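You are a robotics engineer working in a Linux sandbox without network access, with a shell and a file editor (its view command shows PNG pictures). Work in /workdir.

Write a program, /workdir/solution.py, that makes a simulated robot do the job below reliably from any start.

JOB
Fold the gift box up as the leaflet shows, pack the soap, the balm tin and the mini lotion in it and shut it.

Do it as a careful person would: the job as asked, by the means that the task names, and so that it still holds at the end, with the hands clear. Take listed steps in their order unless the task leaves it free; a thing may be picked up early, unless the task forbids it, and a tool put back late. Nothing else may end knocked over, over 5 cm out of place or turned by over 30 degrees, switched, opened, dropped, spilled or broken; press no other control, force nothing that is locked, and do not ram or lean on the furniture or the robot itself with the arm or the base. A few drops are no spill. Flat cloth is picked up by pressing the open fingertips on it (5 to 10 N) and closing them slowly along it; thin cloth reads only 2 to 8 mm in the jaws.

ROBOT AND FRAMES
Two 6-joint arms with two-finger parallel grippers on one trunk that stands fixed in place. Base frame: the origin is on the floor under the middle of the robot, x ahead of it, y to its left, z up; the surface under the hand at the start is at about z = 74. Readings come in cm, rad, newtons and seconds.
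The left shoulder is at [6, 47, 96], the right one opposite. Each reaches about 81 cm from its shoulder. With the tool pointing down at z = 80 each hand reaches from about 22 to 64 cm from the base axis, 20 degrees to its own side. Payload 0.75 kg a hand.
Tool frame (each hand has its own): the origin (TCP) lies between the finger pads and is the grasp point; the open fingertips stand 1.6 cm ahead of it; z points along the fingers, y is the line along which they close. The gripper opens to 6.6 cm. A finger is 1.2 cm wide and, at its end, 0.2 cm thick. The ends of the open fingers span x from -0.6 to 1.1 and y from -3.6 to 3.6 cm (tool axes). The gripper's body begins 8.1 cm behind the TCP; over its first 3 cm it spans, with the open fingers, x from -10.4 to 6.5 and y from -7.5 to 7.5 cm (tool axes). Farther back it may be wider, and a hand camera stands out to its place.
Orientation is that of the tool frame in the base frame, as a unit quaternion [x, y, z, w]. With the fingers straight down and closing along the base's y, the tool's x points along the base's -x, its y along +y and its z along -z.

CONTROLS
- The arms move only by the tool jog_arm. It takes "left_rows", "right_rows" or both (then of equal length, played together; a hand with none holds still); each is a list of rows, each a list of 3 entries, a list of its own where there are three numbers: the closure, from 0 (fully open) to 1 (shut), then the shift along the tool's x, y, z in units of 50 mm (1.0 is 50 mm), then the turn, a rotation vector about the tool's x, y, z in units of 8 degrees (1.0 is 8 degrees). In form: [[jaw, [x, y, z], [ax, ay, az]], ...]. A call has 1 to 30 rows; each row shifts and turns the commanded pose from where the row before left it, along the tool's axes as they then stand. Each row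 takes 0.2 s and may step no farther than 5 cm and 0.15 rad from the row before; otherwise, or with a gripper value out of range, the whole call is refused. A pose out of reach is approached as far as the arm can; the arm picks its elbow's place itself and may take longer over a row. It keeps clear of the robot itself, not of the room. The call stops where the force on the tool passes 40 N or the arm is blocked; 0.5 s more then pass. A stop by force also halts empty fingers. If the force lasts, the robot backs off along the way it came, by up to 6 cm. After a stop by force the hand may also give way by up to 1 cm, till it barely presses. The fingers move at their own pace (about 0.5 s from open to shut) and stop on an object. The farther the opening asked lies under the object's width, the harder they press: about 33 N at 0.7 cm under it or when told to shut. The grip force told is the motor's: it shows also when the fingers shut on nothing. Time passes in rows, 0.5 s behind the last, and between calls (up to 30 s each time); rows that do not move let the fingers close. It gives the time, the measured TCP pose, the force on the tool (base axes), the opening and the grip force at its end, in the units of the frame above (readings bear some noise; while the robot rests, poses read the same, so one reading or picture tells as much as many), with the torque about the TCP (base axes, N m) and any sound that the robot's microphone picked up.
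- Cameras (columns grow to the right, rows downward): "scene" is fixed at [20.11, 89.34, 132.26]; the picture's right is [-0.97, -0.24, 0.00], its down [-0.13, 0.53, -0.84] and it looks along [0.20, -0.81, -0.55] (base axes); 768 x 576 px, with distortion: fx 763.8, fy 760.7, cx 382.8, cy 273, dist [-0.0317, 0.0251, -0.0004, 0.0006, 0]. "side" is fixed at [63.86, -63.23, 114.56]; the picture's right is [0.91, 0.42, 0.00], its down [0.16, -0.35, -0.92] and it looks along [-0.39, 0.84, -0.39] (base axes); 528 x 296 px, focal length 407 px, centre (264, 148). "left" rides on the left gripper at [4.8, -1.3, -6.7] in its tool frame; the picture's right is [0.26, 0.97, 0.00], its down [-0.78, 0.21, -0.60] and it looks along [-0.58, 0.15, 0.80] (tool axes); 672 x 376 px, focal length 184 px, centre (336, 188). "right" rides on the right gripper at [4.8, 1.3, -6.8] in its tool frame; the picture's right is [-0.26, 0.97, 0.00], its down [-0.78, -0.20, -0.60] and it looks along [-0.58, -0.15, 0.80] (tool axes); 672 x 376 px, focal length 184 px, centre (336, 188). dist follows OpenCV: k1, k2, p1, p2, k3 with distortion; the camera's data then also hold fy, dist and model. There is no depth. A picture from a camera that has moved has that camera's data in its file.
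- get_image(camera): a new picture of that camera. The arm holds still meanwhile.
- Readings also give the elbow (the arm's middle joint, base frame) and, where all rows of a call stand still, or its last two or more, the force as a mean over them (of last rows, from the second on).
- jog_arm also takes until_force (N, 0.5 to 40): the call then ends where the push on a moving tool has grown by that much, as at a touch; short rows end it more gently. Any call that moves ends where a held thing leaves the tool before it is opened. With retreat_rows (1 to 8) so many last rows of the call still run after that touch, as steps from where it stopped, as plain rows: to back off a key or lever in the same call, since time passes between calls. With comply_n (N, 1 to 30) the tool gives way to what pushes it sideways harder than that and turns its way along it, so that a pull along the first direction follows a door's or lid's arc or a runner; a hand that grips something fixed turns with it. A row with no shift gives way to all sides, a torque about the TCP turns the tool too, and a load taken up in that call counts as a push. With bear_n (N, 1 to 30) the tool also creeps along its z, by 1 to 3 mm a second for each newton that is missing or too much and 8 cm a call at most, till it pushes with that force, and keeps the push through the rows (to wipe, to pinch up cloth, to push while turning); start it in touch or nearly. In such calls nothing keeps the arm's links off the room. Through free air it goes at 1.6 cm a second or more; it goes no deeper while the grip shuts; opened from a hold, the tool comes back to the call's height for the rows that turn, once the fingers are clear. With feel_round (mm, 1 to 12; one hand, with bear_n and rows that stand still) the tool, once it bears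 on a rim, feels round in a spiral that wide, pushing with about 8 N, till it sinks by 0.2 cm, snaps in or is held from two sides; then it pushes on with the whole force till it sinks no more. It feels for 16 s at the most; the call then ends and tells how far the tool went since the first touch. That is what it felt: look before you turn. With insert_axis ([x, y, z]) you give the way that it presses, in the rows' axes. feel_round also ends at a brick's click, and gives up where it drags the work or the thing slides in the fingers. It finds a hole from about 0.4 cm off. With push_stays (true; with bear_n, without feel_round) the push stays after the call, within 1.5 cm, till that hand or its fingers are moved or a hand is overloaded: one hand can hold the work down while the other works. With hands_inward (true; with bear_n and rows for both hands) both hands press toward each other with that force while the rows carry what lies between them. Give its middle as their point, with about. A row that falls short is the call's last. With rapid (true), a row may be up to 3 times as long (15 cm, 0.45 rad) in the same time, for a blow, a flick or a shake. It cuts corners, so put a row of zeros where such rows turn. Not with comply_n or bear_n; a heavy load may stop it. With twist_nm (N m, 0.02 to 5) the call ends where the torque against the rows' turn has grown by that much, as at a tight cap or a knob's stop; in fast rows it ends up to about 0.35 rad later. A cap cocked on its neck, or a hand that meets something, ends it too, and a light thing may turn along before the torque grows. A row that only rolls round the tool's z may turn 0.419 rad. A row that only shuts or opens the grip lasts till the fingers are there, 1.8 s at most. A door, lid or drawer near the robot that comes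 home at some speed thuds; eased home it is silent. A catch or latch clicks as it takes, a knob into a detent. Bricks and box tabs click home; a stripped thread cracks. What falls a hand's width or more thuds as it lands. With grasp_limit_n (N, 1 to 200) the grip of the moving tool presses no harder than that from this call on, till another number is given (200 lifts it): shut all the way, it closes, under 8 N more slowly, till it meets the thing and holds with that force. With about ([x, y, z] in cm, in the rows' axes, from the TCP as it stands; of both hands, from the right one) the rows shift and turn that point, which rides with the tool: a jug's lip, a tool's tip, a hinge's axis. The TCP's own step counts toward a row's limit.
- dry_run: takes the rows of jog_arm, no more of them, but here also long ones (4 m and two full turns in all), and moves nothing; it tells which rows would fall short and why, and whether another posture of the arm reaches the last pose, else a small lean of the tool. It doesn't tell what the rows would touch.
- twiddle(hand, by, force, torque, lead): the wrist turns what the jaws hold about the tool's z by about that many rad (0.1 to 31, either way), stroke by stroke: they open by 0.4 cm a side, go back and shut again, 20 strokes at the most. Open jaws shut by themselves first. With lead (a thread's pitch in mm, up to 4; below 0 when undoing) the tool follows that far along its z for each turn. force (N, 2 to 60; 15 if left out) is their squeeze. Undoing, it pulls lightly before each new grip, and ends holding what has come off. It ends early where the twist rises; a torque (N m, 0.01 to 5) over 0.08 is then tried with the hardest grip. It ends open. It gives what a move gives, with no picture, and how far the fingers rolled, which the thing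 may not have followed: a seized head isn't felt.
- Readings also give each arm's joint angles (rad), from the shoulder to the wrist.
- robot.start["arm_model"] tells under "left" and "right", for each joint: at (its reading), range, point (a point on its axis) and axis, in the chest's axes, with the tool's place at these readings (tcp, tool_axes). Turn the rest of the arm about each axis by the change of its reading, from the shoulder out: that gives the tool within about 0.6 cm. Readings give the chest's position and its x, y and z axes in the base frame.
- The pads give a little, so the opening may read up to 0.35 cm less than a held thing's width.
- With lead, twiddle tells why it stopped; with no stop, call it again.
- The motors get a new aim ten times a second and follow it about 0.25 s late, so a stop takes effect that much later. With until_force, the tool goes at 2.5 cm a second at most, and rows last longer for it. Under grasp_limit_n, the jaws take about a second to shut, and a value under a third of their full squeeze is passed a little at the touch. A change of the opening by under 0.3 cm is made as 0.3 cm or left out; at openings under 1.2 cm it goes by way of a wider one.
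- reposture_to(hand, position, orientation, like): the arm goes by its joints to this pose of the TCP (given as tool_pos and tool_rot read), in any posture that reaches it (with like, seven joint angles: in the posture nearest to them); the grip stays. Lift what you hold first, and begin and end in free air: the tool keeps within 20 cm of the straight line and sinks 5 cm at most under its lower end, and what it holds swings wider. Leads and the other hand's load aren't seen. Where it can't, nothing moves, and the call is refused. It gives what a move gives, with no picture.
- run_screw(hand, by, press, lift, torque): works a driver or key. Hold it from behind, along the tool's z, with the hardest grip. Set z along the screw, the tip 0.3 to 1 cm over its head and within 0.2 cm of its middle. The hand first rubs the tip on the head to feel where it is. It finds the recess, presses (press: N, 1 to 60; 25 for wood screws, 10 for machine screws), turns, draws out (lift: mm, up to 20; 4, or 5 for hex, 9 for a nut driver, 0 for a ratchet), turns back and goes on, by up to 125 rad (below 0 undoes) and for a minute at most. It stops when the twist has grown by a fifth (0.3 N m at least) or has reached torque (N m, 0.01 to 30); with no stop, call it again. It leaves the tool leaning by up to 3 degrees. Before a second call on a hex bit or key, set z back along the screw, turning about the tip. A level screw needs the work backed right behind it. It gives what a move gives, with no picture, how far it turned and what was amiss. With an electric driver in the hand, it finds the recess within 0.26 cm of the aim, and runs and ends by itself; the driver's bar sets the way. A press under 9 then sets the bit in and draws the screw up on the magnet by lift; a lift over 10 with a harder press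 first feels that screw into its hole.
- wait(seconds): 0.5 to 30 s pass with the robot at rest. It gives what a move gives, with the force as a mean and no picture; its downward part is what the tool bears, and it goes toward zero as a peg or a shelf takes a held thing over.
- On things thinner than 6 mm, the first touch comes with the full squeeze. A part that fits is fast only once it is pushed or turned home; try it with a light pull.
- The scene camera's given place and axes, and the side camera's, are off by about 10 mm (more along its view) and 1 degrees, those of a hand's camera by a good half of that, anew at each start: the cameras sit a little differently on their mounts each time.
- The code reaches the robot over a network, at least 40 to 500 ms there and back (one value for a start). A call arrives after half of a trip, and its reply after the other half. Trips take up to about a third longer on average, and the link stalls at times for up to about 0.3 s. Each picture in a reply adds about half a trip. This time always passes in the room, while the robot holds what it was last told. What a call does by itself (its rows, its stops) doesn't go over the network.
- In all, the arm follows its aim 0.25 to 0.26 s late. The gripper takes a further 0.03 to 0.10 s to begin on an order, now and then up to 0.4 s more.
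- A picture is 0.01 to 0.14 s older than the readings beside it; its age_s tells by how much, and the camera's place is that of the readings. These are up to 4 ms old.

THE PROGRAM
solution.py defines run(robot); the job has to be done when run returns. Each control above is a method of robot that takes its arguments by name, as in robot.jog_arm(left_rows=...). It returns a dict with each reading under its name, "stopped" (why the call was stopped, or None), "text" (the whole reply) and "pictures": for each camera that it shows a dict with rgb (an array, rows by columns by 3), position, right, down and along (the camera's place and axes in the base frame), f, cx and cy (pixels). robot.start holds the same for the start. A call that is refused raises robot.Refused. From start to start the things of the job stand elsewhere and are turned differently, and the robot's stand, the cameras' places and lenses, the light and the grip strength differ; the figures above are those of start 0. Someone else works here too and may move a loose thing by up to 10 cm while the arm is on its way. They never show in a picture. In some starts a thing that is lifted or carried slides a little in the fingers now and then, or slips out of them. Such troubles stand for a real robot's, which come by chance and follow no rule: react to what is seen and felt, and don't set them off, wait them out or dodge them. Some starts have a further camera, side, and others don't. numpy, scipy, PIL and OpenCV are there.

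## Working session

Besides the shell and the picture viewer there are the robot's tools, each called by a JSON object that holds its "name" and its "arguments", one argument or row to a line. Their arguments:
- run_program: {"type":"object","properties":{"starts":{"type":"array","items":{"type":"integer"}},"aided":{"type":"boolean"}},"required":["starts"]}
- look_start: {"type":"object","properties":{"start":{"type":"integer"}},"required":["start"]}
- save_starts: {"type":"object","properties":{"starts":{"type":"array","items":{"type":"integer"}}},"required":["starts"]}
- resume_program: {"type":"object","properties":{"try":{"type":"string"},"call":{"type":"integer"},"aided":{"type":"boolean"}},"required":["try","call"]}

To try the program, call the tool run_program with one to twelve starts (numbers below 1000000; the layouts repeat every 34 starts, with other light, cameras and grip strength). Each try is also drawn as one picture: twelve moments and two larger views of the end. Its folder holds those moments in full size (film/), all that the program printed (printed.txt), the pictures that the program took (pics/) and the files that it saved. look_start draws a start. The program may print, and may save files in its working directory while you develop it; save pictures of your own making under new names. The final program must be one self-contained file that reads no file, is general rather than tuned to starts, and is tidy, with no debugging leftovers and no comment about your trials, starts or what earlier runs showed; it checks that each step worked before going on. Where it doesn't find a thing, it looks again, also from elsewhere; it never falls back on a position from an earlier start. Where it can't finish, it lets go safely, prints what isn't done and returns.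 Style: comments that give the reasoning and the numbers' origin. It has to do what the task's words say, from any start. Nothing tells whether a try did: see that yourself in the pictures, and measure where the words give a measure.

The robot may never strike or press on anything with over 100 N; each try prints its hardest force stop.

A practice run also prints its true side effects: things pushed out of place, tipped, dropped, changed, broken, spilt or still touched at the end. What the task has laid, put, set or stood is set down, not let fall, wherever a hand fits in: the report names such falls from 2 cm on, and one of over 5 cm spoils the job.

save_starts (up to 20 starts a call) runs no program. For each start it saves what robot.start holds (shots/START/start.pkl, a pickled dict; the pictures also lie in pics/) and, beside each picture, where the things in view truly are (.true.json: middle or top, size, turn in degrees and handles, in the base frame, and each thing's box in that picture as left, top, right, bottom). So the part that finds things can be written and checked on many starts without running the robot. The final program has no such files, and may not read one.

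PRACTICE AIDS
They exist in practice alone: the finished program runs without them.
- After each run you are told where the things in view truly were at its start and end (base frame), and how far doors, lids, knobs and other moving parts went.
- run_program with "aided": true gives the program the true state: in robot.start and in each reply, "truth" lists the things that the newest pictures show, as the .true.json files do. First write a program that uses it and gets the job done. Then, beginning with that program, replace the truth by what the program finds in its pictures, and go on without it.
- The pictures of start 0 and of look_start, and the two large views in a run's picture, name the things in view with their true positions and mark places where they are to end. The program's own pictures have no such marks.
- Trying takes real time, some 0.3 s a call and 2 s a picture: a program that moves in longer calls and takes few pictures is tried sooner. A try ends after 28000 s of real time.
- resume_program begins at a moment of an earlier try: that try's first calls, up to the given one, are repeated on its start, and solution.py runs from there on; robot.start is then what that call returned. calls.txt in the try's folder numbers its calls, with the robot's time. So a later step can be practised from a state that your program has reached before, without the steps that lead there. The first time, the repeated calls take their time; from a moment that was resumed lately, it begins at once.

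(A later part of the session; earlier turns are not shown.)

{"name": "run_program", "arguments": {
  "starts": [138,141,143,144,145,146,147,149,150],
  "aided": true
}}

```text
start 138: the program ran to its end; ended at 804 s after 346 calls; force stops 0; side effects: gift tin was dropped, not set down; balm tin was let fall 6 cm into its place; picture: runs/071_start138/film.png
truly, at the start (base frame, cm): gift box middle [41.6, 24.6, 74.1], turned -5.0 degrees; soap middle [49.9, -2.8, 75.9], turned -28.0 degrees; gift box inside top [41.6, 24.8, 74.3], turned -5.0 degrees; balm tin middle [45.8, -10.7, 75.8], turned -44.0 degrees; mini lotion middle [40.0, -17.4, 75.9], turned 51.0 degrees; parts board middle [45.0, -10.1, 74.4], turned -34.0 degrees; gift box front wall middle [40.8, 15.3, 74.1], turned to -0.0 degrees (shut 90.0, open 0.0); gift box left side middle [30.6, 25.6, 74.1], turned to 0.0 degrees (shut 90.0, open 0.0); gift box left front ear middle [29.7, 16.2, 74.1], turned to -0.0 degrees (shut 90.0, open 0.0); gift box wall top middle [40.5, 12.6, 74.1], turned to -0.0 degrees (shut 90.0, open 0.0); gift box inner wall middle [40.2, 9.9, 74.1], turned to 0.0 degrees (shut 90.0, open 0.0); gift box back wall middle [42.5, 33.9, 74.1], turned to -0.0 degrees (shut 90.0, open 0.0); gift box left back ear middle [31.5, 34.9, 74.1], turned to 0.0 degrees (shut 90.0, open 0.0); gift box right side middle [52.6, 23.6, 74.1], turned to 0.0 degrees (shut 90.0, open 0.0); gift box right front ear middle [51.7, 14.1, 74.1], turned to -0.0 degrees (shut 90.0, open 0.0); gift box right back ear middle [53.5, 32.8, 74.1], turned to 0.0 degrees (shut 90.0, open 0.0)
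truly, at the end (base frame, cm): gift box middle [38.7, 16.5, 74.1], turned 13.0 degrees; soap middle [36.1, 14.5, 75.4], turned 13.0 degrees; gift box inside top [38.7, 16.7, 74.3], turned 13.0 degrees; balm tin middle [26.7, -2.5, 75.0], turned -79.0 degrees; mini lotion middle [40.0, -17.4, 75.9], turned 51.0 degrees; gift box lid flap middle [34.1, 36.1, 87.4], turned to 58.9 degrees (shut 90.0, open 0.0); gift box right lid wing middle [43.5, 32.6, 82.9], turned to 85.6 degrees (shut 90.0, open 0.0); gift box lid middle [35.2, 31.6, 81.4], turned to -0.0 degrees (shut 90.0, open 0.0); gift box left lid wing middle [27.3, 28.8, 82.9], turned to 85.9 degrees (shut 90.0, open 0.0); gift box back wall middle [36.7, 25.0, 75.7], turned to 40.0 degrees (shut 90.0, open 0.0); gift box right back ear middle [43.0, 24.4, 76.6], turned to 87.4 degrees (shut 90.0, open 0.0); gift box left back ear middle [31.3, 21.7, 76.6], turned to 86.4 degrees (shut 90.0, open 0.0); gift box right side middle [47.2, 18.5, 76.6], turned to 88.8 degrees (shut 90.0, open 0.0); gift box left side middle [30.3, 14.5, 76.6], turned to 88.8 degrees (shut 90.0, open 0.0); gift box wall top middle [40.2, 10.1, 79.0], turned to 80.2 degrees (shut 90.0, open 0.0); parts board middle [45.0, -10.1, 74.4], turned -34.0 degrees
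truly, parts that move: gift box front wall turns from 90 (shut) to 0 (open) degrees: -0 at the start, -2.1 to 90.2 on the way, 89.5 at the end; gift box left side turns from 90 (shut) to 0 (open) degrees: 0 at the start, 0 to 144.9 on the way, 88.8 at the end; gift box left front ear turns from 90 (shut) to 0 (open) degrees: -0 at the start, -24.5 to 150.8 on the way, 89.6 at the end; gift box wall top turns from 90 (shut) to 0 (open) degrees: -0 at the start, -0.2 to 97.5 on the way, 80.2 at the end; gift box inner wall turns from 90 (shut) to 0 (open) degrees: 0 at the start, 0 to 108.8 on the way, 98.8 at the end; gift box back wall turns from 90 (shut) to 0 (open) degrees: -0 at the start, -1.4 to 44.8 on the way, 40 at the end; gift box left back ear turns from 90 (shut) to 0 (open) degrees: 0 at the start, -24.4 to 149.2 on the way, 86.4 at the end; gift box right side turns from 90 (shut) to 0 (open) degrees: 0 at the start, 0 to 143.1 on the way, 88.8 at the end
stopped at pack the tin is not to be seen

start 141: the program ran to its end; ended at 971 s after 500 calls; force stops 0; side effects: none; picture: runs/071_start141/film.png
truly, at the start (base frame, cm): gift box middle [42.9, 4.1, 74.1], turned 6.0 degrees; soap middle [50.8, -34.2, 75.9], turned -166.0 degrees; gift box inside top [42.8, 4.3, 74.3], turned 6.0 degrees; balm tin middle [48.5, -25.7, 75.8], turned 178.0 degrees; mini lotion middle [48.3, -16.8, 75.9], turned -87.0 degrees; gift box left side middle [31.9, 2.9, 74.1], turned to 0.0 degrees (shut 90.0, open 0.0); gift box left back ear middle [30.9, 12.1, 74.1], turned to 0.0 degrees (shut 90.0, open 0.0); gift box left front ear middle [32.9, -6.5, 74.1], turned to -0.0 degrees (shut 90.0, open 0.0); parts board middle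 [49.5, -25.5, 74.4], turned -172.0 degrees; gift box back wall middle [41.8, 13.4, 74.1], turned to -0.0 degrees (shut 90.0, open 0.0); gift box front wall middle [43.9, -5.1, 74.1], turned to -0.0 degrees (shut 90.0, open 0.0); gift box wall top middle [44.2, -7.9, 74.1], turned to -0.0 degrees (shut 90.0, open 0.0); gift box inner wall middle [44.5, -10.5, 74.1], turned to 0.0 degrees (shut 90.0, open 0.0); gift box left lid wing middle [30.9, 21.3, 74.1], turned to 0.0 degrees (shut 90.0, open 0.0); gift box right side middle [53.9, 5.4, 74.1], turned to 0.0 degrees (shut 90.0, open 0.0); gift box lid middle [40.9, 22.1, 74.1], turned to -0.0 degrees (shut 90.0, open 0.0)
truly, at the end (base frame, cm): gift box middle [39.1, 17.1, 74.1], turned 14.0 degrees; soap middle [36.2, 14.7, 75.4], turned 12.0 degrees; gift box inside top [39.1, 17.2, 74.3], turned 14.0 degrees; balm tin middle [43.1, 16.8, 75.3], turned -75.0 degrees; mini lotion middle [38.4, 21.1, 75.4], turned -75.0 degrees; gift box back wall middle [37.4, 23.9, 76.6], turned to 87.4 degrees (shut 90.0, open 0.0); gift box left back ear middle [31.7, 22.0, 76.6], turned to 89.5 degrees (shut 90.0, open 0.0); gift box right back ear middle [43.3, 24.9, 76.6], turned to 89.5 degrees (shut 90.0, open 0.0); gift box lid middle [38.9, 17.8, 78.9], turned to 92.7 degrees (shut 90.0, open 0.0); parts board middle [49.5, -25.5, 74.4], turned -172.0 degrees; gift box left lid wing middle [31.0, 15.4, 77.1], turned to 87.7 degrees (shut 90.0, open 0.0); gift box left side middle [30.7, 14.9, 76.6], turned to 89.2 degrees (shut 90.0, open 0.0); gift box right lid wing middle [47.0, 19.5, 77.1], turned to 87.7 degrees (shut 90.0, open 0.0); gift box right side middle [47.5, 19.2, 76.6], turned to 89.2 degrees (shut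 90.0, open 0.0); gift box wall top middle [40.8, 10.7, 79.0], turned to 87.8 degrees (shut 90.0, open 0.0); gift box lid flap middle [40.6, 11.5, 77.0], turned to 86.9 degrees (shut 90.0, open 0.0)
truly, parts that move: gift box left side turns from 90 (shut) to 0 (open) degrees: 0 at the start, 0 to 143.8 on the way, 89.2 at the end; gift box left back ear turns from 90 (shut) to 0 (open) degrees: 0 at the start, -21.6 to 149.2 on the way, 89.5 at the end; gift box left front ear turns from 90 (shut) to 0 (open) degrees: -0 at the start, -21.7 to 150.6 on the way, 89.6 at the end; gift box back wall turns from 90 (shut) to 0 (open) degrees: -0 at the start, -1.3 to 90.5 on the way, 87.4 at the end; gift box front wall turns from 90 (shut) to 0 (open) degrees: -0 at the start, -2.8 to 90.6 on the way, 89.4 at the end; gift box wall top turns from 90 (shut) to 0 (open) degrees: -0 at the start, -0.3 to 97.5 on the way, 87.8 at the end; gift box inner wall turns from 90 (shut) to 0 (open) degrees: 0 at the start, 0 to 108.4 on the way, 91.4 at the end; gift box left lid wing turns from 90 (shut) to 0 (open) degrees: 0 at the start, 0 to 146.4 on the way, 87.7 at the end
finished

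start 143: the program ran to its end; ended at 826 s after 405 calls; force stops 0; side effects: none; picture: runs/071_start143/film.png
truly, at the start (base frame, cm): gift box middle [40.9, 7.1, 74.1], turned 19.0 degrees; soap middle [41.9, -29.4, 75.9], turned 149.0 degrees; gift box inside top [40.9, 7.3, 74.3], turned 19.0 degrees; balm tin middle [46.3, -21.8, 75.8], turned 133.0 degrees; mini lotion middle [52.5, -15.4, 75.9], turned -132.0 degrees; parts board middle [47.1, -22.4, 74.4], turned 143.0 degrees; gift box left back ear middle [27.5, 12.3, 74.1], turned to 0.0 degrees (shut 90.0, open 0.0); gift box left side middle [30.5, 3.5, 74.1], turned to 0.0 degrees (shut 90.0, open 0.0); gift box back wall middle [37.9, 16.0, 74.1], turned to -0.0 degrees (shut 90.0, open 0.0); gift box left lid wing middle [25.5, 21.3, 74.1], turned to 0.0 degrees (shut 90.0, open 0.0); gift box left front ear middle [33.6, -5.5, 74.1], turned to -0.0 degrees (shut 90.0, open 0.0); gift box inner wall middle [45.8, -6.8, 74.1], turned to 0.0 degrees (shut 90.0, open 0.0); gift box lid middle [35.0, 24.3, 74.1], turned to -0.0 degrees (shut 90.0, open 0.0); gift box front wall middle [44.0, -1.7, 74.1], turned to -0.0 degrees (shut 90.0, open 0.0); gift box wall top middle [44.9, -4.3, 74.1], turned to -0.0 degrees (shut 90.0, open 0.0); gift box right back ear middle [48.3, 19.5, 74.1], turned to 0.0 degrees (shut 90.0, open 0.0)
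truly, at the end (base frame, cm): gift box middle [40.3, 17.3, 74.1], turned 14.0 degrees; soap middle [37.6, 15.1, 75.4], turned -166.0 degrees; gift box inside top [40.3, 17.5, 74.3], turned 14.0 degrees; balm tin middle [45.0, 17.3, 75.3], turned -122.0 degrees; mini lotion middle [40.0, 21.3, 75.4], turned -75.0 degrees; gift box back wall middle [38.5, 24.1, 76.6], turned to 87.4 degrees (shut 90.0, open 0.0); parts board middle [47.1, -22.4, 74.4], turned 143.0 degrees; gift box left back ear middle [32.9, 22.2, 76.6], turned to 89.4 degrees (shut 90.0, open 0.0); gift box right back ear middle [44.4, 25.2, 76.6], turned to 89.4 degrees (shut 90.0, open 0.0); gift box lid middle [40.1, 18.0, 78.8], turned to 93.6 degrees (shut 90.0, open 0.0); gift box left lid wing middle [32.2, 15.7, 77.0], turned to 87.8 degrees (shut 90.0, open 0.0); gift box left side middle [31.9, 15.1, 76.6], turned to 89.5 degrees (shut 90.0, open 0.0); gift box right lid wing middle [48.2, 19.8, 77.0], turned to 87.8 degrees (shut 90.0, open 0.0); gift box right side middle [48.7, 19.5, 76.6], turned to 89.5 degrees (shut 90.0, open 0.0); gift box wall top middle [41.9, 10.9, 79.0], turned to 79.7 degrees (shut 90.0, open 0.0); gift box lid flap middle [41.7, 11.7, 76.8], turned to 86.1 degrees (shut 90.0, open 0.0)
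truly, parts that move: gift box left back ear turns from 90 (shut) to 0 (open) degrees: 0 at the start, -20.1 to 149.8 on the way, 89.4 at the end; gift box left side turns from 90 (shut) to 0 (open) degrees: 0 at the start, 0 to 143.3 on the way, 89.5 at the end; gift box back wall turns from 90 (shut) to 0 (open) degrees: -0 at the start, -1.2 to 90.5 on the way, 87.4 at the end; gift box left lid wing turns from 90 (shut) to 0 (open) degrees: 0 at the start, 0 to 146.8 on the way, 87.8 at the end; gift box left front ear turns from 90 (shut) to 0 (open) degrees: -0 at the start, -20.2 to 151.5 on the way, 89.6 at the end; gift box inner wall turns from 90 (shut) to 0 (open) degrees: 0 at the start, 0 to 109.8 on the way, 99.3 at the end; gift box lid turns from 90 (shut) to 0 (open) degrees: -0 at the start, -0.1 to 93.6 on the way, 93.6 at the end; gift box front wall turns from 90 (shut) to 0 (open) degrees: -0 at the start, -4.5 to 90.6 on the way, 89.5 at the end
finished

start 144: the program ran to its end; ended at 898 s after 397 calls; force stops 0; side effects: none; picture: runs/071_start144/film.png
truly, at the start (base frame, cm): gift box middle [49.1, 22.2, 74.1], turned 26.0 degrees; soap middle [41.8, -11.8, 75.9], turned 90.0 degrees; gift box inside top [49.0, 22.4, 74.3], turned 26.0 degrees; balm tin middle [50.6, -11.8, 75.8], turned 74.0 degrees; mini lotion middle [59.2, -13.8, 75.9], turned 169.0 degrees; parts board middle [50.5, -12.8, 74.4], turned 84.0 degrees; gift box left side middle [39.1, 17.5, 74.1], turned to 0.0 degrees (shut 90.0, open 0.0); gift box left front ear middle [43.2, 8.9, 74.1], turned to -0.0 degrees (shut 90.0, open 0.0); gift box left back ear middle [35.1, 25.8, 74.1], turned to 0.0 degrees (shut 90.0, open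 0.0); gift box front wall middle [53.1, 13.8, 74.1], turned to -0.0 degrees (shut 90.0, open 0.0); gift box left lid wing middle [32.1, 34.5, 74.1], turned to 0.0 degrees (shut 90.0, open 0.0); gift box back wall middle [45.0, 30.7, 74.1], turned to -0.0 degrees (shut 90.0, open 0.0); gift box wall top middle [54.3, 11.4, 74.1], turned to -0.0 degrees (shut 90.0, open 0.0); gift box inner wall middle [55.4, 8.9, 74.1], turned to 0.0 degrees (shut 90.0, open 0.0); gift box lid middle [41.2, 38.6, 74.1], turned to 0.0 degrees (shut 90.0, open 0.0); gift box right side middle [59.0, 27.0, 74.1], turned to 0.0 degrees (shut 90.0, open 0.0)
truly, at the end (base frame, cm): gift box middle [39.9, 17.0, 74.1], turned 14.0 degrees; soap middle [37.3, 14.5, 75.4], turned -168.0 degrees; gift box inside top [39.8, 17.2, 74.3], turned 14.0 degrees; balm tin middle [44.4, 16.7, 75.3], turned 173.0 degrees; mini lotion middle [39.3, 20.7, 75.4], turned -76.0 degrees; gift box back wall middle [38.2, 23.8, 76.6], turned to 87.4 degrees (shut 90.0, open 0.0); gift box left back ear middle [32.5, 21.9, 76.6], turned to 89.4 degrees (shut 90.0, open 0.0); gift box right back ear middle [44.0, 24.9, 76.6], turned to 89.4 degrees (shut 90.0, open 0.0); gift box lid middle [39.7, 17.7, 78.8], turned to 93.7 degrees (shut 90.0, open 0.0); parts board middle [50.7, -12.8, 74.4], turned 84.0 degrees; gift box left lid wing middle [31.7, 15.4, 77.0], turned to 87.8 degrees (shut 90.0, open 0.0); gift box left side middle [31.5, 14.9, 76.6], turned to 89.6 degrees (shut 90.0, open 0.0); gift box right lid wing middle [47.8, 19.5, 77.0], turned to 87.8 degrees (shut 90.0, open 0.0); gift box right side middle [48.3, 19.1, 76.6], turned to 89.6 degrees (shut 90.0, open 0.0); gift box wall top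 middle [41.5, 10.6, 79.0], turned to 79.8 degrees (shut 90.0, open 0.0); gift box lid flap middle [41.3, 11.4, 76.7], turned to 86.0 degrees (shut 90.0, open 0.0)
truly, parts that move: gift box left side turns from 90 (shut) to 0 (open) degrees: 0 at the start, 0 to 144.9 on the way, 89.6 at the end; gift box left front ear turns from 90 (shut) to 0 (open) degrees: -0 at the start, -24.7 to 150.3 on the way, 89.6 at the end; gift box left back ear turns from 90 (shut) to 0 (open) degrees: 0 at the start, -24.7 to 148.9 on the way, 89.4 at the end; gift box front wall turns from 90 (shut) to 0 (open) degrees: -0 at the start, -4.2 to 90.6 on the way, 89.5 at the end; gift box left lid wing turns from 90 (shut) to 0 (open) degrees: 0 at the start, 0 to 146.6 on the way, 87.8 at the end; gift box back wall turns from 90 (shut) to 0 (open) degrees: -0 at the start, -1.3 to 90.5 on the way, 87.4 at the end; gift box wall top turns from 90 (shut) to 0 (open) degrees: -0 at the start, -0.3 to 97.1 on the way, 79.8 at the end; gift box inner wall turns from 90 (shut) to 0 (open) degrees: 0 at the start, 0 to 110.4 on the way, 99.3 at the end
finished

start 145: the program ran to its end; ended at 580 s after 260 calls; force stops 1, the hardest at 40 N; side effects: none; picture: runs/071_start145/film.png
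truly, at the start (base frame, cm): gift box middle [44.8, 22.3, 74.1], turned 23.0 degrees; soap middle [56.6, -17.8, 75.9], turned -138.0 degrees; gift box inside top [44.7, 22.5, 74.3], turned 23.0 degrees; balm tin middle [50.6, -11.3, 75.8], turned -154.0 degrees; mini lotion middle [46.3, -3.5, 75.9], turned -59.0 degrees; gift box left side middle [34.6, 18.1, 74.1], turned to 0.0 degrees (shut 90.0, open 0.0); gift box left back ear middle [31.0, 26.6, 74.1], turned to 0.0 degrees (shut 90.0, open 0.0); gift box left front ear middle [38.2, 9.3, 74.1], turned to -0.0 degrees (shut 90.0, open 0.0); gift box back wall middle [41.2, 30.9, 74.1], turned to -0.0 degrees (shut 90.0, open 0.0); gift box front wall middle [48.4, 13.7, 74.1], turned to -0.0 degrees (shut 90.0, open 0.0); gift box wall top middle [49.4, 11.2, 74.1], turned to -0.0 degrees (shut 90.0, open 0.0); gift box inner wall middle [50.5, 8.7, 74.1], turned to 0.0 degrees (shut 90.0, open 0.0); gift box left lid wing middle [28.5, 35.5, 74.1], turned to 0.0 degrees (shut 90.0, open 0.0); gift box lid middle [37.8, 39.0, 74.1], turned to -0.0 degrees (shut 90.0, open 0.0); gift box right side middle [55.0, 26.6, 74.1], turned to 0.0 degrees (shut 90.0, open 0.0); parts board middle [51.4, -10.7, 74.4], turned -144.0 degrees
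truly, at the end (base frame, cm): gift box middle [27.8, 12.8, 74.2], turned 11.0 degrees; soap middle [56.6, -17.8, 75.9], turned -138.0 degrees; gift box inside top [27.8, 13.0, 74.3], turned 11.0 degrees; balm tin middle [50.6, -11.3, 75.8], turned -154.0 degrees; mini lotion middle [46.3, -3.5, 75.9], turned -59.0 degrees; gift box right back ear middle [32.6, 20.6, 76.7], turned to 85.6 degrees (shut 90.0, open 0.0); gift box left back ear middle [20.5, 18.6, 76.7], turned to 79.8 degrees (shut 90.0, open 0.0); gift box back wall middle [26.1, 22.0, 74.2], turned to 0.1 degrees (shut 90.0, open 0.0); gift box right side middle [36.5, 14.4, 76.6], turned to 86.1 degrees (shut 90.0, open 0.0); gift box lid middle [24.5, 30.6, 74.2], turned to -0.1 degrees (shut 90.0, open 0.0); gift box right lid wing middle [34.3, 32.7, 74.2], turned to 0.1 degrees (shut 90.0, open 0.0); gift box inner wall middle [29.4, 4.6, 80.1], turned to 73.7 degrees (shut 90.0, open 0.0); gift box left side middle [19.2, 11.2, 76.6], turned to 85.7 degrees (shut 90.0, open 0.0); gift box lid flap middle [22.9, 38.8, 74.2], turned to 1.0 degrees (shut 90.0, open 0.0); gift box right front ear middle [34.9, 7.3, 76.7], turned to 86.7 degrees (shut 90.0, open 0.0); gift box left lid wing middle [14.6, 29.0, 74.1], turned to -0.7 degrees (shut 90.0, open 0.0)
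truly, parts that move: gift box left side turns from 90 (shut) to 0 (open) degrees: 0 at the start, 0 to 143.1 on the way, 85.7 at the end; gift box left back ear turns from 90 (shut) to 0 (open) degrees: 0 at the start, -19.7 to 149.7 on the way, 79.8 at the end; gift box left front ear turns from 90 (shut) to 0 (open) degrees: -0 at the start, -19.7 to 150.8 on the way, 87.3 at the end; gift box back wall turns from 90 (shut) to 0 (open) degrees: -0 at the start, -2.8 to 3 on the way, 0.1 at the end; gift box front wall turns from 90 (shut) to 0 (open) degrees: -0 at the start, -1.2 to 90.7 on the way, 52 at the end; gift box wall top turns from 90 (shut) to 0 (open) degrees: -0 at the start, -3.9 to 97.1 on the way, 13.5 at the end; gift box inner wall turns from 90 (shut) to 0 (open) degrees: 0 at the start, 0 to 125.5 on the way, 73.7 at the end; gift box left lid wing turns from 90 (shut) to 0 (open) degrees: 0 at the start, -1.1 to 0.2 on the way, -0.7 at the end
stopped at roll_front the front wall does not lock

start 146: the program ran to its end; ended at 831 s after 386 calls; force stops 0; side effects: mini lotion was let fall 4 cm into its place; picture: runs/071_start146/film.png
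truly, at the start (base frame, cm): gift box middle [36.1, 21.7, 74.1], turned -6.0 degrees; soap middle [36.7, -15.7, 75.9], turned 135.0 degrees; gift box inside top [36.1, 21.8, 74.3], turned -6.0 degrees; balm tin middle [43.0, -9.5, 75.8], turned 119.0 degrees; mini lotion middle [50.5, -4.8, 75.9], turned -146.0 degrees; parts board middle [43.6, -10.2, 74.4], turned 129.0 degrees; gift box back wall middle [36.9, 30.9, 74.1], turned to -0.0 degrees (shut 90.0, open 0.0); gift box left side middle [25.0, 22.7, 74.1], turned to 0.0 degrees (shut 90.0, open 0.0); gift box front wall middle [35.2, 12.4, 74.1], turned to -0.0 degrees (shut 90.0, open 0.0); gift box inner wall middle [34.6, 7.0, 74.1], turned to 0.0 degrees (shut 90.0, open 0.0); gift box right side middle [47.1, 20.6, 74.1], turned to 0.0 degrees (shut 90.0, open 0.0); gift box wall top middle [34.9, 9.6, 74.1], turned to -0.0 degrees (shut 90.0, open 0.0); gift box left back ear middle [25.9, 31.9, 74.1], turned to 0.0 degrees (shut 90.0, open 0.0); gift box left front ear middle [24.1, 13.3, 74.1], turned to -0.0 degrees (shut 90.0, open 0.0); gift box right back ear middle [47.9, 29.8, 74.1], turned to 0.0 degrees (shut 90.0, open 0.0); gift box right front ear middle [46.1, 11.1, 74.1], turned to -0.0 degrees (shut 90.0, open 0.0)
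truly, at the end (base frame, cm): gift box middle [39.2, 17.2, 74.1], turned 15.0 degrees; soap middle [36.3, 15.0, 75.4], turned -165.0 degrees; gift box inside top [39.1, 17.3, 74.3], turned 15.0 degrees; balm tin middle [43.9, 17.0, 75.3], turned -148.0 degrees; mini lotion middle [31.1, 5.7, 75.9], turned -49.0 degrees; gift box lid flap middle [34.1, 36.3, 87.7], turned to 58.6 degrees (shut 90.0, open 0.0); gift box right lid wing middle [43.5, 33.2, 83.1], turned to 88.3 degrees (shut 90.0, open 0.0); gift box lid middle [35.2, 32.0, 81.5], turned to 0.0 degrees (shut 90.0, open 0.0); gift box left lid wing middle [27.5, 29.0, 83.1], turned to 86.9 degrees (shut 90.0, open 0.0); gift box back wall middle [36.9, 25.6, 75.7], turned to 41.2 degrees (shut 90.0, open 0.0); gift box right back ear middle [43.2, 25.2, 76.6], turned to 86.8 degrees (shut 90.0, open 0.0); gift box left back ear middle [31.6, 22.1, 76.6], turned to 86.7 degrees (shut 90.0, open 0.0); gift box right side middle [47.6, 19.4, 76.6], turned to 88.8 degrees (shut 90.0, open 0.0); gift box left side middle [30.7, 14.9, 76.6], turned to 88.8 degrees (shut 90.0, open 0.0); parts board middle [43.6, -10.2, 74.4], turned 129.0 degrees; gift box wall top middle [40.8, 10.8, 79.0], turned to 79.3 degrees (shut 90.0, open 0.0)
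truly, parts that move: gift box back wall turns from 90 (shut) to 0 (open) degrees: -0 at the start, -1.3 to 44.5 on the way, 41.2 at the end; gift box left side turns from 90 (shut) to 0 (open) degrees: 0 at the start, 0 to 142.3 on the way, 88.8 at the end; gift box front wall turns from 90 (shut) to 0 (open) degrees: -0 at the start, -3.1 to 90.3 on the way, 89.5 at the end; gift box inner wall turns from 90 (shut) to 0 (open) degrees: 0 at the start, 0 to 110.6 on the way, 99.7 at the end; gift box right side turns from 90 (shut) to 0 (open) degrees: 0 at the start, 0 to 139.9 on the way, 88.8 at the end; gift box wall top turns from 90 (shut) to 0 (open) degrees: -0 at the start, -0.2 to 96.9 on the way, 79.3 at the end; gift box left back ear turns from 90 (shut) to 0 (open) degrees: 0 at the start, -17.4 to 150.5 on the way, 86.7 at the end; gift box left front ear turns from 90 (shut) to 0 (open) degrees: -0 at the start, -17.5 to 149.7 on the way, 89.6 at the end
stopped at pack the lotion is not to be seen

start 147: the program ran to its end; ended at 957 s after 399 calls; force stops 0; side effects: none; picture: runs/071_start147/film.png
truly, at the start (base frame, cm): gift box middle [38.3, 6.4, 74.1], turned -17.0 degrees; soap middle [53.2, -14.2, 75.9], turned -57.0 degrees; gift box inside top [38.4, 6.5, 74.3], turned -17.0 degrees; balm tin middle [45.8, -19.0, 75.8], turned -73.0 degrees; mini lotion middle [37.5, -22.1, 75.9], turned 22.0 degrees; gift box left side middle [27.7, 9.6, 74.1], turned to -0.0 degrees (shut 90.0, open 0.0); gift box back wall middle [41.0, 15.3, 74.1], turned to -0.0 degrees (shut 90.0, open 0.0); gift box front wall middle [35.6, -2.6, 74.1], turned to -0.0 degrees (shut 90.0, open 0.0); gift box left back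 ear middle [30.4, 18.4, 74.1], turned to 0.0 degrees (shut 90.0, open 0.0); gift box left front ear middle [25.0, 0.5, 74.1], turned to -0.0 degrees (shut 90.0, open 0.0); gift box wall top middle [34.9, -5.2, 74.1], turned to -0.0 degrees (shut 90.0, open 0.0); gift box right side middle [48.9, 3.2, 74.1], turned to 0.0 degrees (shut 90.0, open 0.0); gift box inner wall middle [34.1, -7.8, 74.1], turned to 0.0 degrees (shut 90.0, open 0.0); gift box right back ear middle [51.6, 12.1, 74.1], turned to 0.0 degrees (shut 90.0, open 0.0); gift box lid middle [43.6, 23.7, 74.1], turned to 0.0 degrees (shut 90.0, open 0.0); gift box right front ear middle [46.2, -5.9, 74.1], turned to -0.0 degrees (shut 90.0, open 0.0)
truly, at the end (base frame, cm): gift box middle [39.2, 17.1, 74.1], turned 14.0 degrees; soap middle [36.6, 14.5, 75.4], turned 11.0 degrees; gift box inside top [39.2, 17.2, 74.3], turned 14.0 degrees; balm tin middle [44.0, 17.2, 75.3], turned 29.0 degrees; mini lotion middle [38.6, 20.7, 75.4], turned 104.0 degrees; gift box back wall middle [37.5, 23.9, 76.6], turned to 87.5 degrees (shut 90.0, open 0.0); parts board middle [45.3, -18.1, 74.4], turned -63.0 degrees; gift box left back ear middle [31.8, 22.0, 76.6], turned to 89.6 degrees (shut 90.0, open 0.0); gift box right back ear middle [43.4, 24.9, 76.6], turned to 89.6 degrees (shut 90.0, open 0.0); gift box lid middle [39.1, 17.7, 78.9], turned to 93.1 degrees (shut 90.0, open 0.0); gift box left lid wing middle [31.1, 15.4, 77.1], turned to 87.7 degrees (shut 90.0, open 0.0); gift box right lid wing middle [47.1, 19.5, 77.1], turned to 87.7 degrees (shut 90.0, open 0.0); gift box left side middle [30.8, 14.9, 76.6], turned to 89.3 degrees (shut 90.0, open 0.0); gift box right side middle [47.6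, 19.2, 76.6], turned to 89.3 degrees (shut 90.0, open 0.0); gift box wall top middle [40.9, 10.7, 79.0], turned to 88.6 degrees (shut 90.0, open 0.0); gift box lid flap middle [40.7, 11.5, 76.8], turned to 86.6 degrees (shut 90.0, open 0.0)
truly, parts that move: gift box left side turns from 90 (shut) to 0 (open) degrees: -0 at the start, -0 to 142.9 on the way, 89.3 at the end; gift box back wall turns from 90 (shut) to 0 (open) degrees: -0 at the start, -1.3 to 90.5 on the way, 87.5 at the end; gift box front wall turns from 90 (shut) to 0 (open) degrees: -0 at the start, -0.8 to 90.6 on the way, 89.4 at the end; gift box left back ear turns from 90 (shut) to 0 (open) degrees: 0 at the start, -19.1 to 150.1 on the way, 89.6 at the end; gift box left front ear turns from 90 (shut) to 0 (open) degrees: -0 at the start, -19.1 to 150.3 on the way, 89.6 at the end; gift box wall top turns from 90 (shut) to 0 (open) degrees: -0 at the start, -0.3 to 97.5 on the way, 88.6 at the end; gift box right side turns from 90 (shut) to 0 (open) degrees: 0 at the start, 0 to 141 on the way, 89.3 at the end; gift box inner wall turns from 90 (shut) to 0 (open) degrees: 0 at the start, 0 to 110.7 on the way, 90.5 at the end
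finished

start 149: the program ran to its end; ended at 988 s after 470 calls; force stops 0; side effects: none; picture: runs/071_start149/film.png
truly, at the start (base frame, cm): gift box middle [36.6, 3.8, 74.1], turned 28.0 degrees; soap middle [35.6, -29.6, 75.9], turned 105.0 degrees; gift box inside top [36.5, 4.0, 74.3], turned 28.0 degrees; balm tin middle [44.1, -27.2, 75.8], turned 89.0 degrees; mini lotion middle [52.9, -26.8, 75.9], turned -176.0 degrees; parts board middle [44.3, -28.2, 74.4], turned 99.0 degrees; gift box left side middle [26.8, -1.5, 74.1], turned to 0.0 degrees (shut 90.0, open 0.0); gift box left back ear middle [22.5, 6.7, 74.1], turned to 0.0 degrees (shut 90.0, open 0.0); gift box back wall middle [32.2, 12.0, 74.1], turned to -0.0 degrees (shut 90.0, open 0.0); gift box left front ear middle [31.4, -9.8, 74.1], turned to -0.0 degrees (shut 90.0, open 0.0); gift box left lid wing middle [19.0, 15.3, 74.1], turned to 0.0 degrees (shut 90.0, open 0.0); gift box front wall middle [41.0, -4.4, 74.1], turned to -0.0 degrees (shut 90.0, open 0.0); gift box lid middle [28.0, 19.8, 74.1], turned to -0.0 degrees (shut 90.0, open 0.0); gift box wall top middle [42.3, -6.8, 74.1], turned to -0.0 degrees (shut 90.0, open 0.0); gift box right side middle [46.3, 9.1, 74.1], turned to -0.0 degrees (shut 90.0, open 0.0); gift box right back ear middle [41.9, 17.2, 74.1], turned to 0.0 degrees (shut 90.0, open 0.0)
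truly, at the end (base frame, cm): gift box middle [39.3, 17.7, 74.1], turned 15.0 degrees; soap middle [36.4, 15.4, 75.4], turned -166.0 degrees; gift box inside top [39.3, 17.9, 74.3], turned 15.0 degrees; balm tin middle [43.8, 17.7, 75.3], turned -160.0 degrees; mini lotion middle [38.9, 21.7, 75.4], turned -75.0 degrees; gift box back wall middle [37.5, 24.5, 76.6], turned to 87.4 degrees (shut 90.0, open 0.0); parts board middle [44.3, -28.2, 74.4], turned 99.0 degrees; gift box left back ear middle [31.8, 22.5, 76.6], turned to 89.6 degrees (shut 90.0, open 0.0); gift box right back ear middle [43.4, 25.6, 76.6], turned to 89.6 degrees (shut 90.0, open 0.0); gift box lid middle [39.1, 18.4, 78.9], turned to 92.8 degrees (shut 90.0, open 0.0); gift box left lid wing middle [31.2, 16.0, 77.1], turned to 87.7 degrees (shut 90.0, open 0.0); gift box right lid wing middle [47.2, 20.2, 77.1], turned to 87.7 degrees (shut 90.0, open 0.0); gift box left side middle [30.9, 15.5, 76.6], turned to 89.2 degrees (shut 90.0, open 0.0); gift box right side middle [47.7, 19.9, 76.6], turned to 89.2 degrees (shut 90.0, open 0.0); gift box wall top middle [41.0, 11.3, 79.0], turned to 80.3 degrees (shut 90.0, open 0.0); gift box lid flap middle [40.8, 12.1, 77.0], turned to 86.9 degrees (shut 90.0, open 0.0)
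truly, parts that move: gift box left side turns from 90 (shut) to 0 (open) degrees: 0 at the start, 0 to 143.8 on the way, 89.2 at the end; gift box left back ear turns from 90 (shut) to 0 (open) degrees: 0 at the start, -21.6 to 149.5 on the way, 89.6 at the end; gift box back wall turns from 90 (shut) to 0 (open) degrees: -0 at the start, -1.3 to 90.5 on the way, 87.4 at the end; gift box left front ear turns from 90 (shut) to 0 (open) degrees: -0 at the start, -21.7 to 150.1 on the way, 89.6 at the end; gift box left lid wing turns from 90 (shut) to 0 (open) degrees: 0 at the start, -0.4 to 146.7 on the way, 87.7 at the end; gift box front wall turns from 90 (shut) to 0 (open) degrees: -0 at the start, -1.1 to 90.6 on the way, 89.5 at the end; gift box lid turns from 90 (shut) to 0 (open) degrees: -0 at the start, -0.3 to 92.8 on the way, 92.8 at the end; gift box wall top turns from 90 (shut) to 0 (open) degrees: -0 at the start, -0.3 to 97.5 on the way, 80.3 at the end
finished

start 150: the program ran to its end; ended at 811 s after 387 calls; force stops 0; side effects: none; picture: runs/071_start150/film.png
truly, at the start (base frame, cm): gift box middle [34.3, 4.9, 74.1], turned -7.0 degrees; soap middle [46.5, -30.7, 75.9], turned -118.0 degrees; gift box inside top [34.3, 5.0, 74.3], turned -7.0 degrees; balm tin middle [38.7, -26.5, 75.8], turned -134.0 degrees; mini lotion middle [32.0, -20.7, 75.9], turned -39.0 degrees; gift box front wall middle [33.2, -4.4, 74.1], turned to -0.0 degrees (shut 90.0, open 0.0); gift box left front ear middle [22.2, -3.3, 74.1], turned to -0.0 degrees (shut 90.0, open 0.0); gift box wall top middle [32.9, -7.1, 74.1], turned to -0.0 degrees (shut 90.0, open 0.0); gift box left side middle [23.3, 6.1, 74.1], turned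 to 0.0 degrees (shut 90.0, open 0.0); gift box inner wall middle [32.6, -9.8, 74.1], turned to 0.0 degrees (shut 90.0, open 0.0); gift box back wall middle [35.3, 14.1, 74.1], turned to -0.0 degrees (shut 90.0, open 0.0); gift box left back ear middle [24.4, 15.3, 74.1], turned to 0.0 degrees (shut 90.0, open 0.0); gift box right front ear middle [44.2, -5.8, 74.1], turned to -0.0 degrees (shut 90.0, open 0.0); gift box right side middle [45.3, 3.6, 74.1], turned to 0.0 degrees (shut 90.0, open 0.0); parts board middle [39.3, -25.7, 74.4], turned -124.0 degrees; gift box right back ear middle [46.3, 12.8, 74.1], turned to 0.0 degrees (shut 90.0, open 0.0)
truly, at the end (base frame, cm): gift box middle [39.5, 17.4, 74.1], turned 15.0 degrees; soap middle [37.1, 14.9, 75.4], turned 12.0 degrees; gift box inside top [39.4, 17.6, 74.3], turned 15.0 degrees; balm tin middle [44.3, 17.2, 75.3], turned -34.0 degrees; mini lotion middle [39.0, 21.2, 75.4], turned 104.0 degrees; parts board middle [39.3, -25.7, 74.4], turned -124.0 degrees; gift box back wall middle [37.7, 24.2, 76.6], turned to 87.6 degrees (shut 90.0, open 0.0); gift box left back ear middle [32.0, 22.3, 76.6], turned to 89.4 degrees (shut 90.0, open 0.0); gift box right back ear middle [43.5, 25.3, 76.6], turned to 89.7 degrees (shut 90.0, open 0.0); gift box lid middle [39.3, 18.1, 78.8], turned to 93.9 degrees (shut 90.0, open 0.0); gift box left lid wing middle [31.4, 15.8, 77.0], turned to 88.1 degrees (shut 90.0, open 0.0); gift box right lid wing middle [47.3, 20.0, 77.0], turned to 87.8 degrees (shut 90.0, open 0.0); gift box left side middle [31.1, 15.2, 76.6], turned to 89.4 degrees (shut 90.0, open 0.0); gift box right side middle [47.8, 19.6, 76.6], turned to 89.4 degrees (shut 90.0, open 0.0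); gift box wall top middle [41.1, 11.0, 79.0], turned to 79.3 degrees (shut 90.0, open 0.0); gift box lid flap middle [40.9, 11.8, 76.7], turned to 85.9 degrees (shut 90.0, open 0.0)
truly, parts that move: gift box front wall turns from 90 (shut) to 0 (open) degrees: -0 at the start, -5.3 to 90.6 on the way, 89.5 at the end; gift box left front ear turns from 90 (shut) to 0 (open) degrees: -0 at the start, -27.9 to 149.5 on the way, 89.6 at the end; gift box wall top turns from 90 (shut) to 0 (open) degrees: -0 at the start, -0.2 to 97 on the way, 79.3 at the end; gift box left side turns from 90 (shut) to 0 (open) degrees: 0 at the start, 0 to 146.4 on the way, 89.4 at the end; gift box inner wall turns from 90 (shut) to 0 (open) degrees: 0 at the start, 0 to 110.8 on the way, 99.7 at the end; gift box back wall turns from 90 (shut) to 0 (open) degrees: -0 at the start, -1.2 to 90.5 on the way, 87.6 at the end; gift box left back ear turns from 90 (shut) to 0 (open) degrees: 0 at the start, -27.9 to 149.9 on the way, 89.4 at the end; gift box right front ear turns from 90 (shut) to 0 (open) degrees: -0 at the start, -14.7 to 148.4 on the way, 89.6 at the end
finished
```

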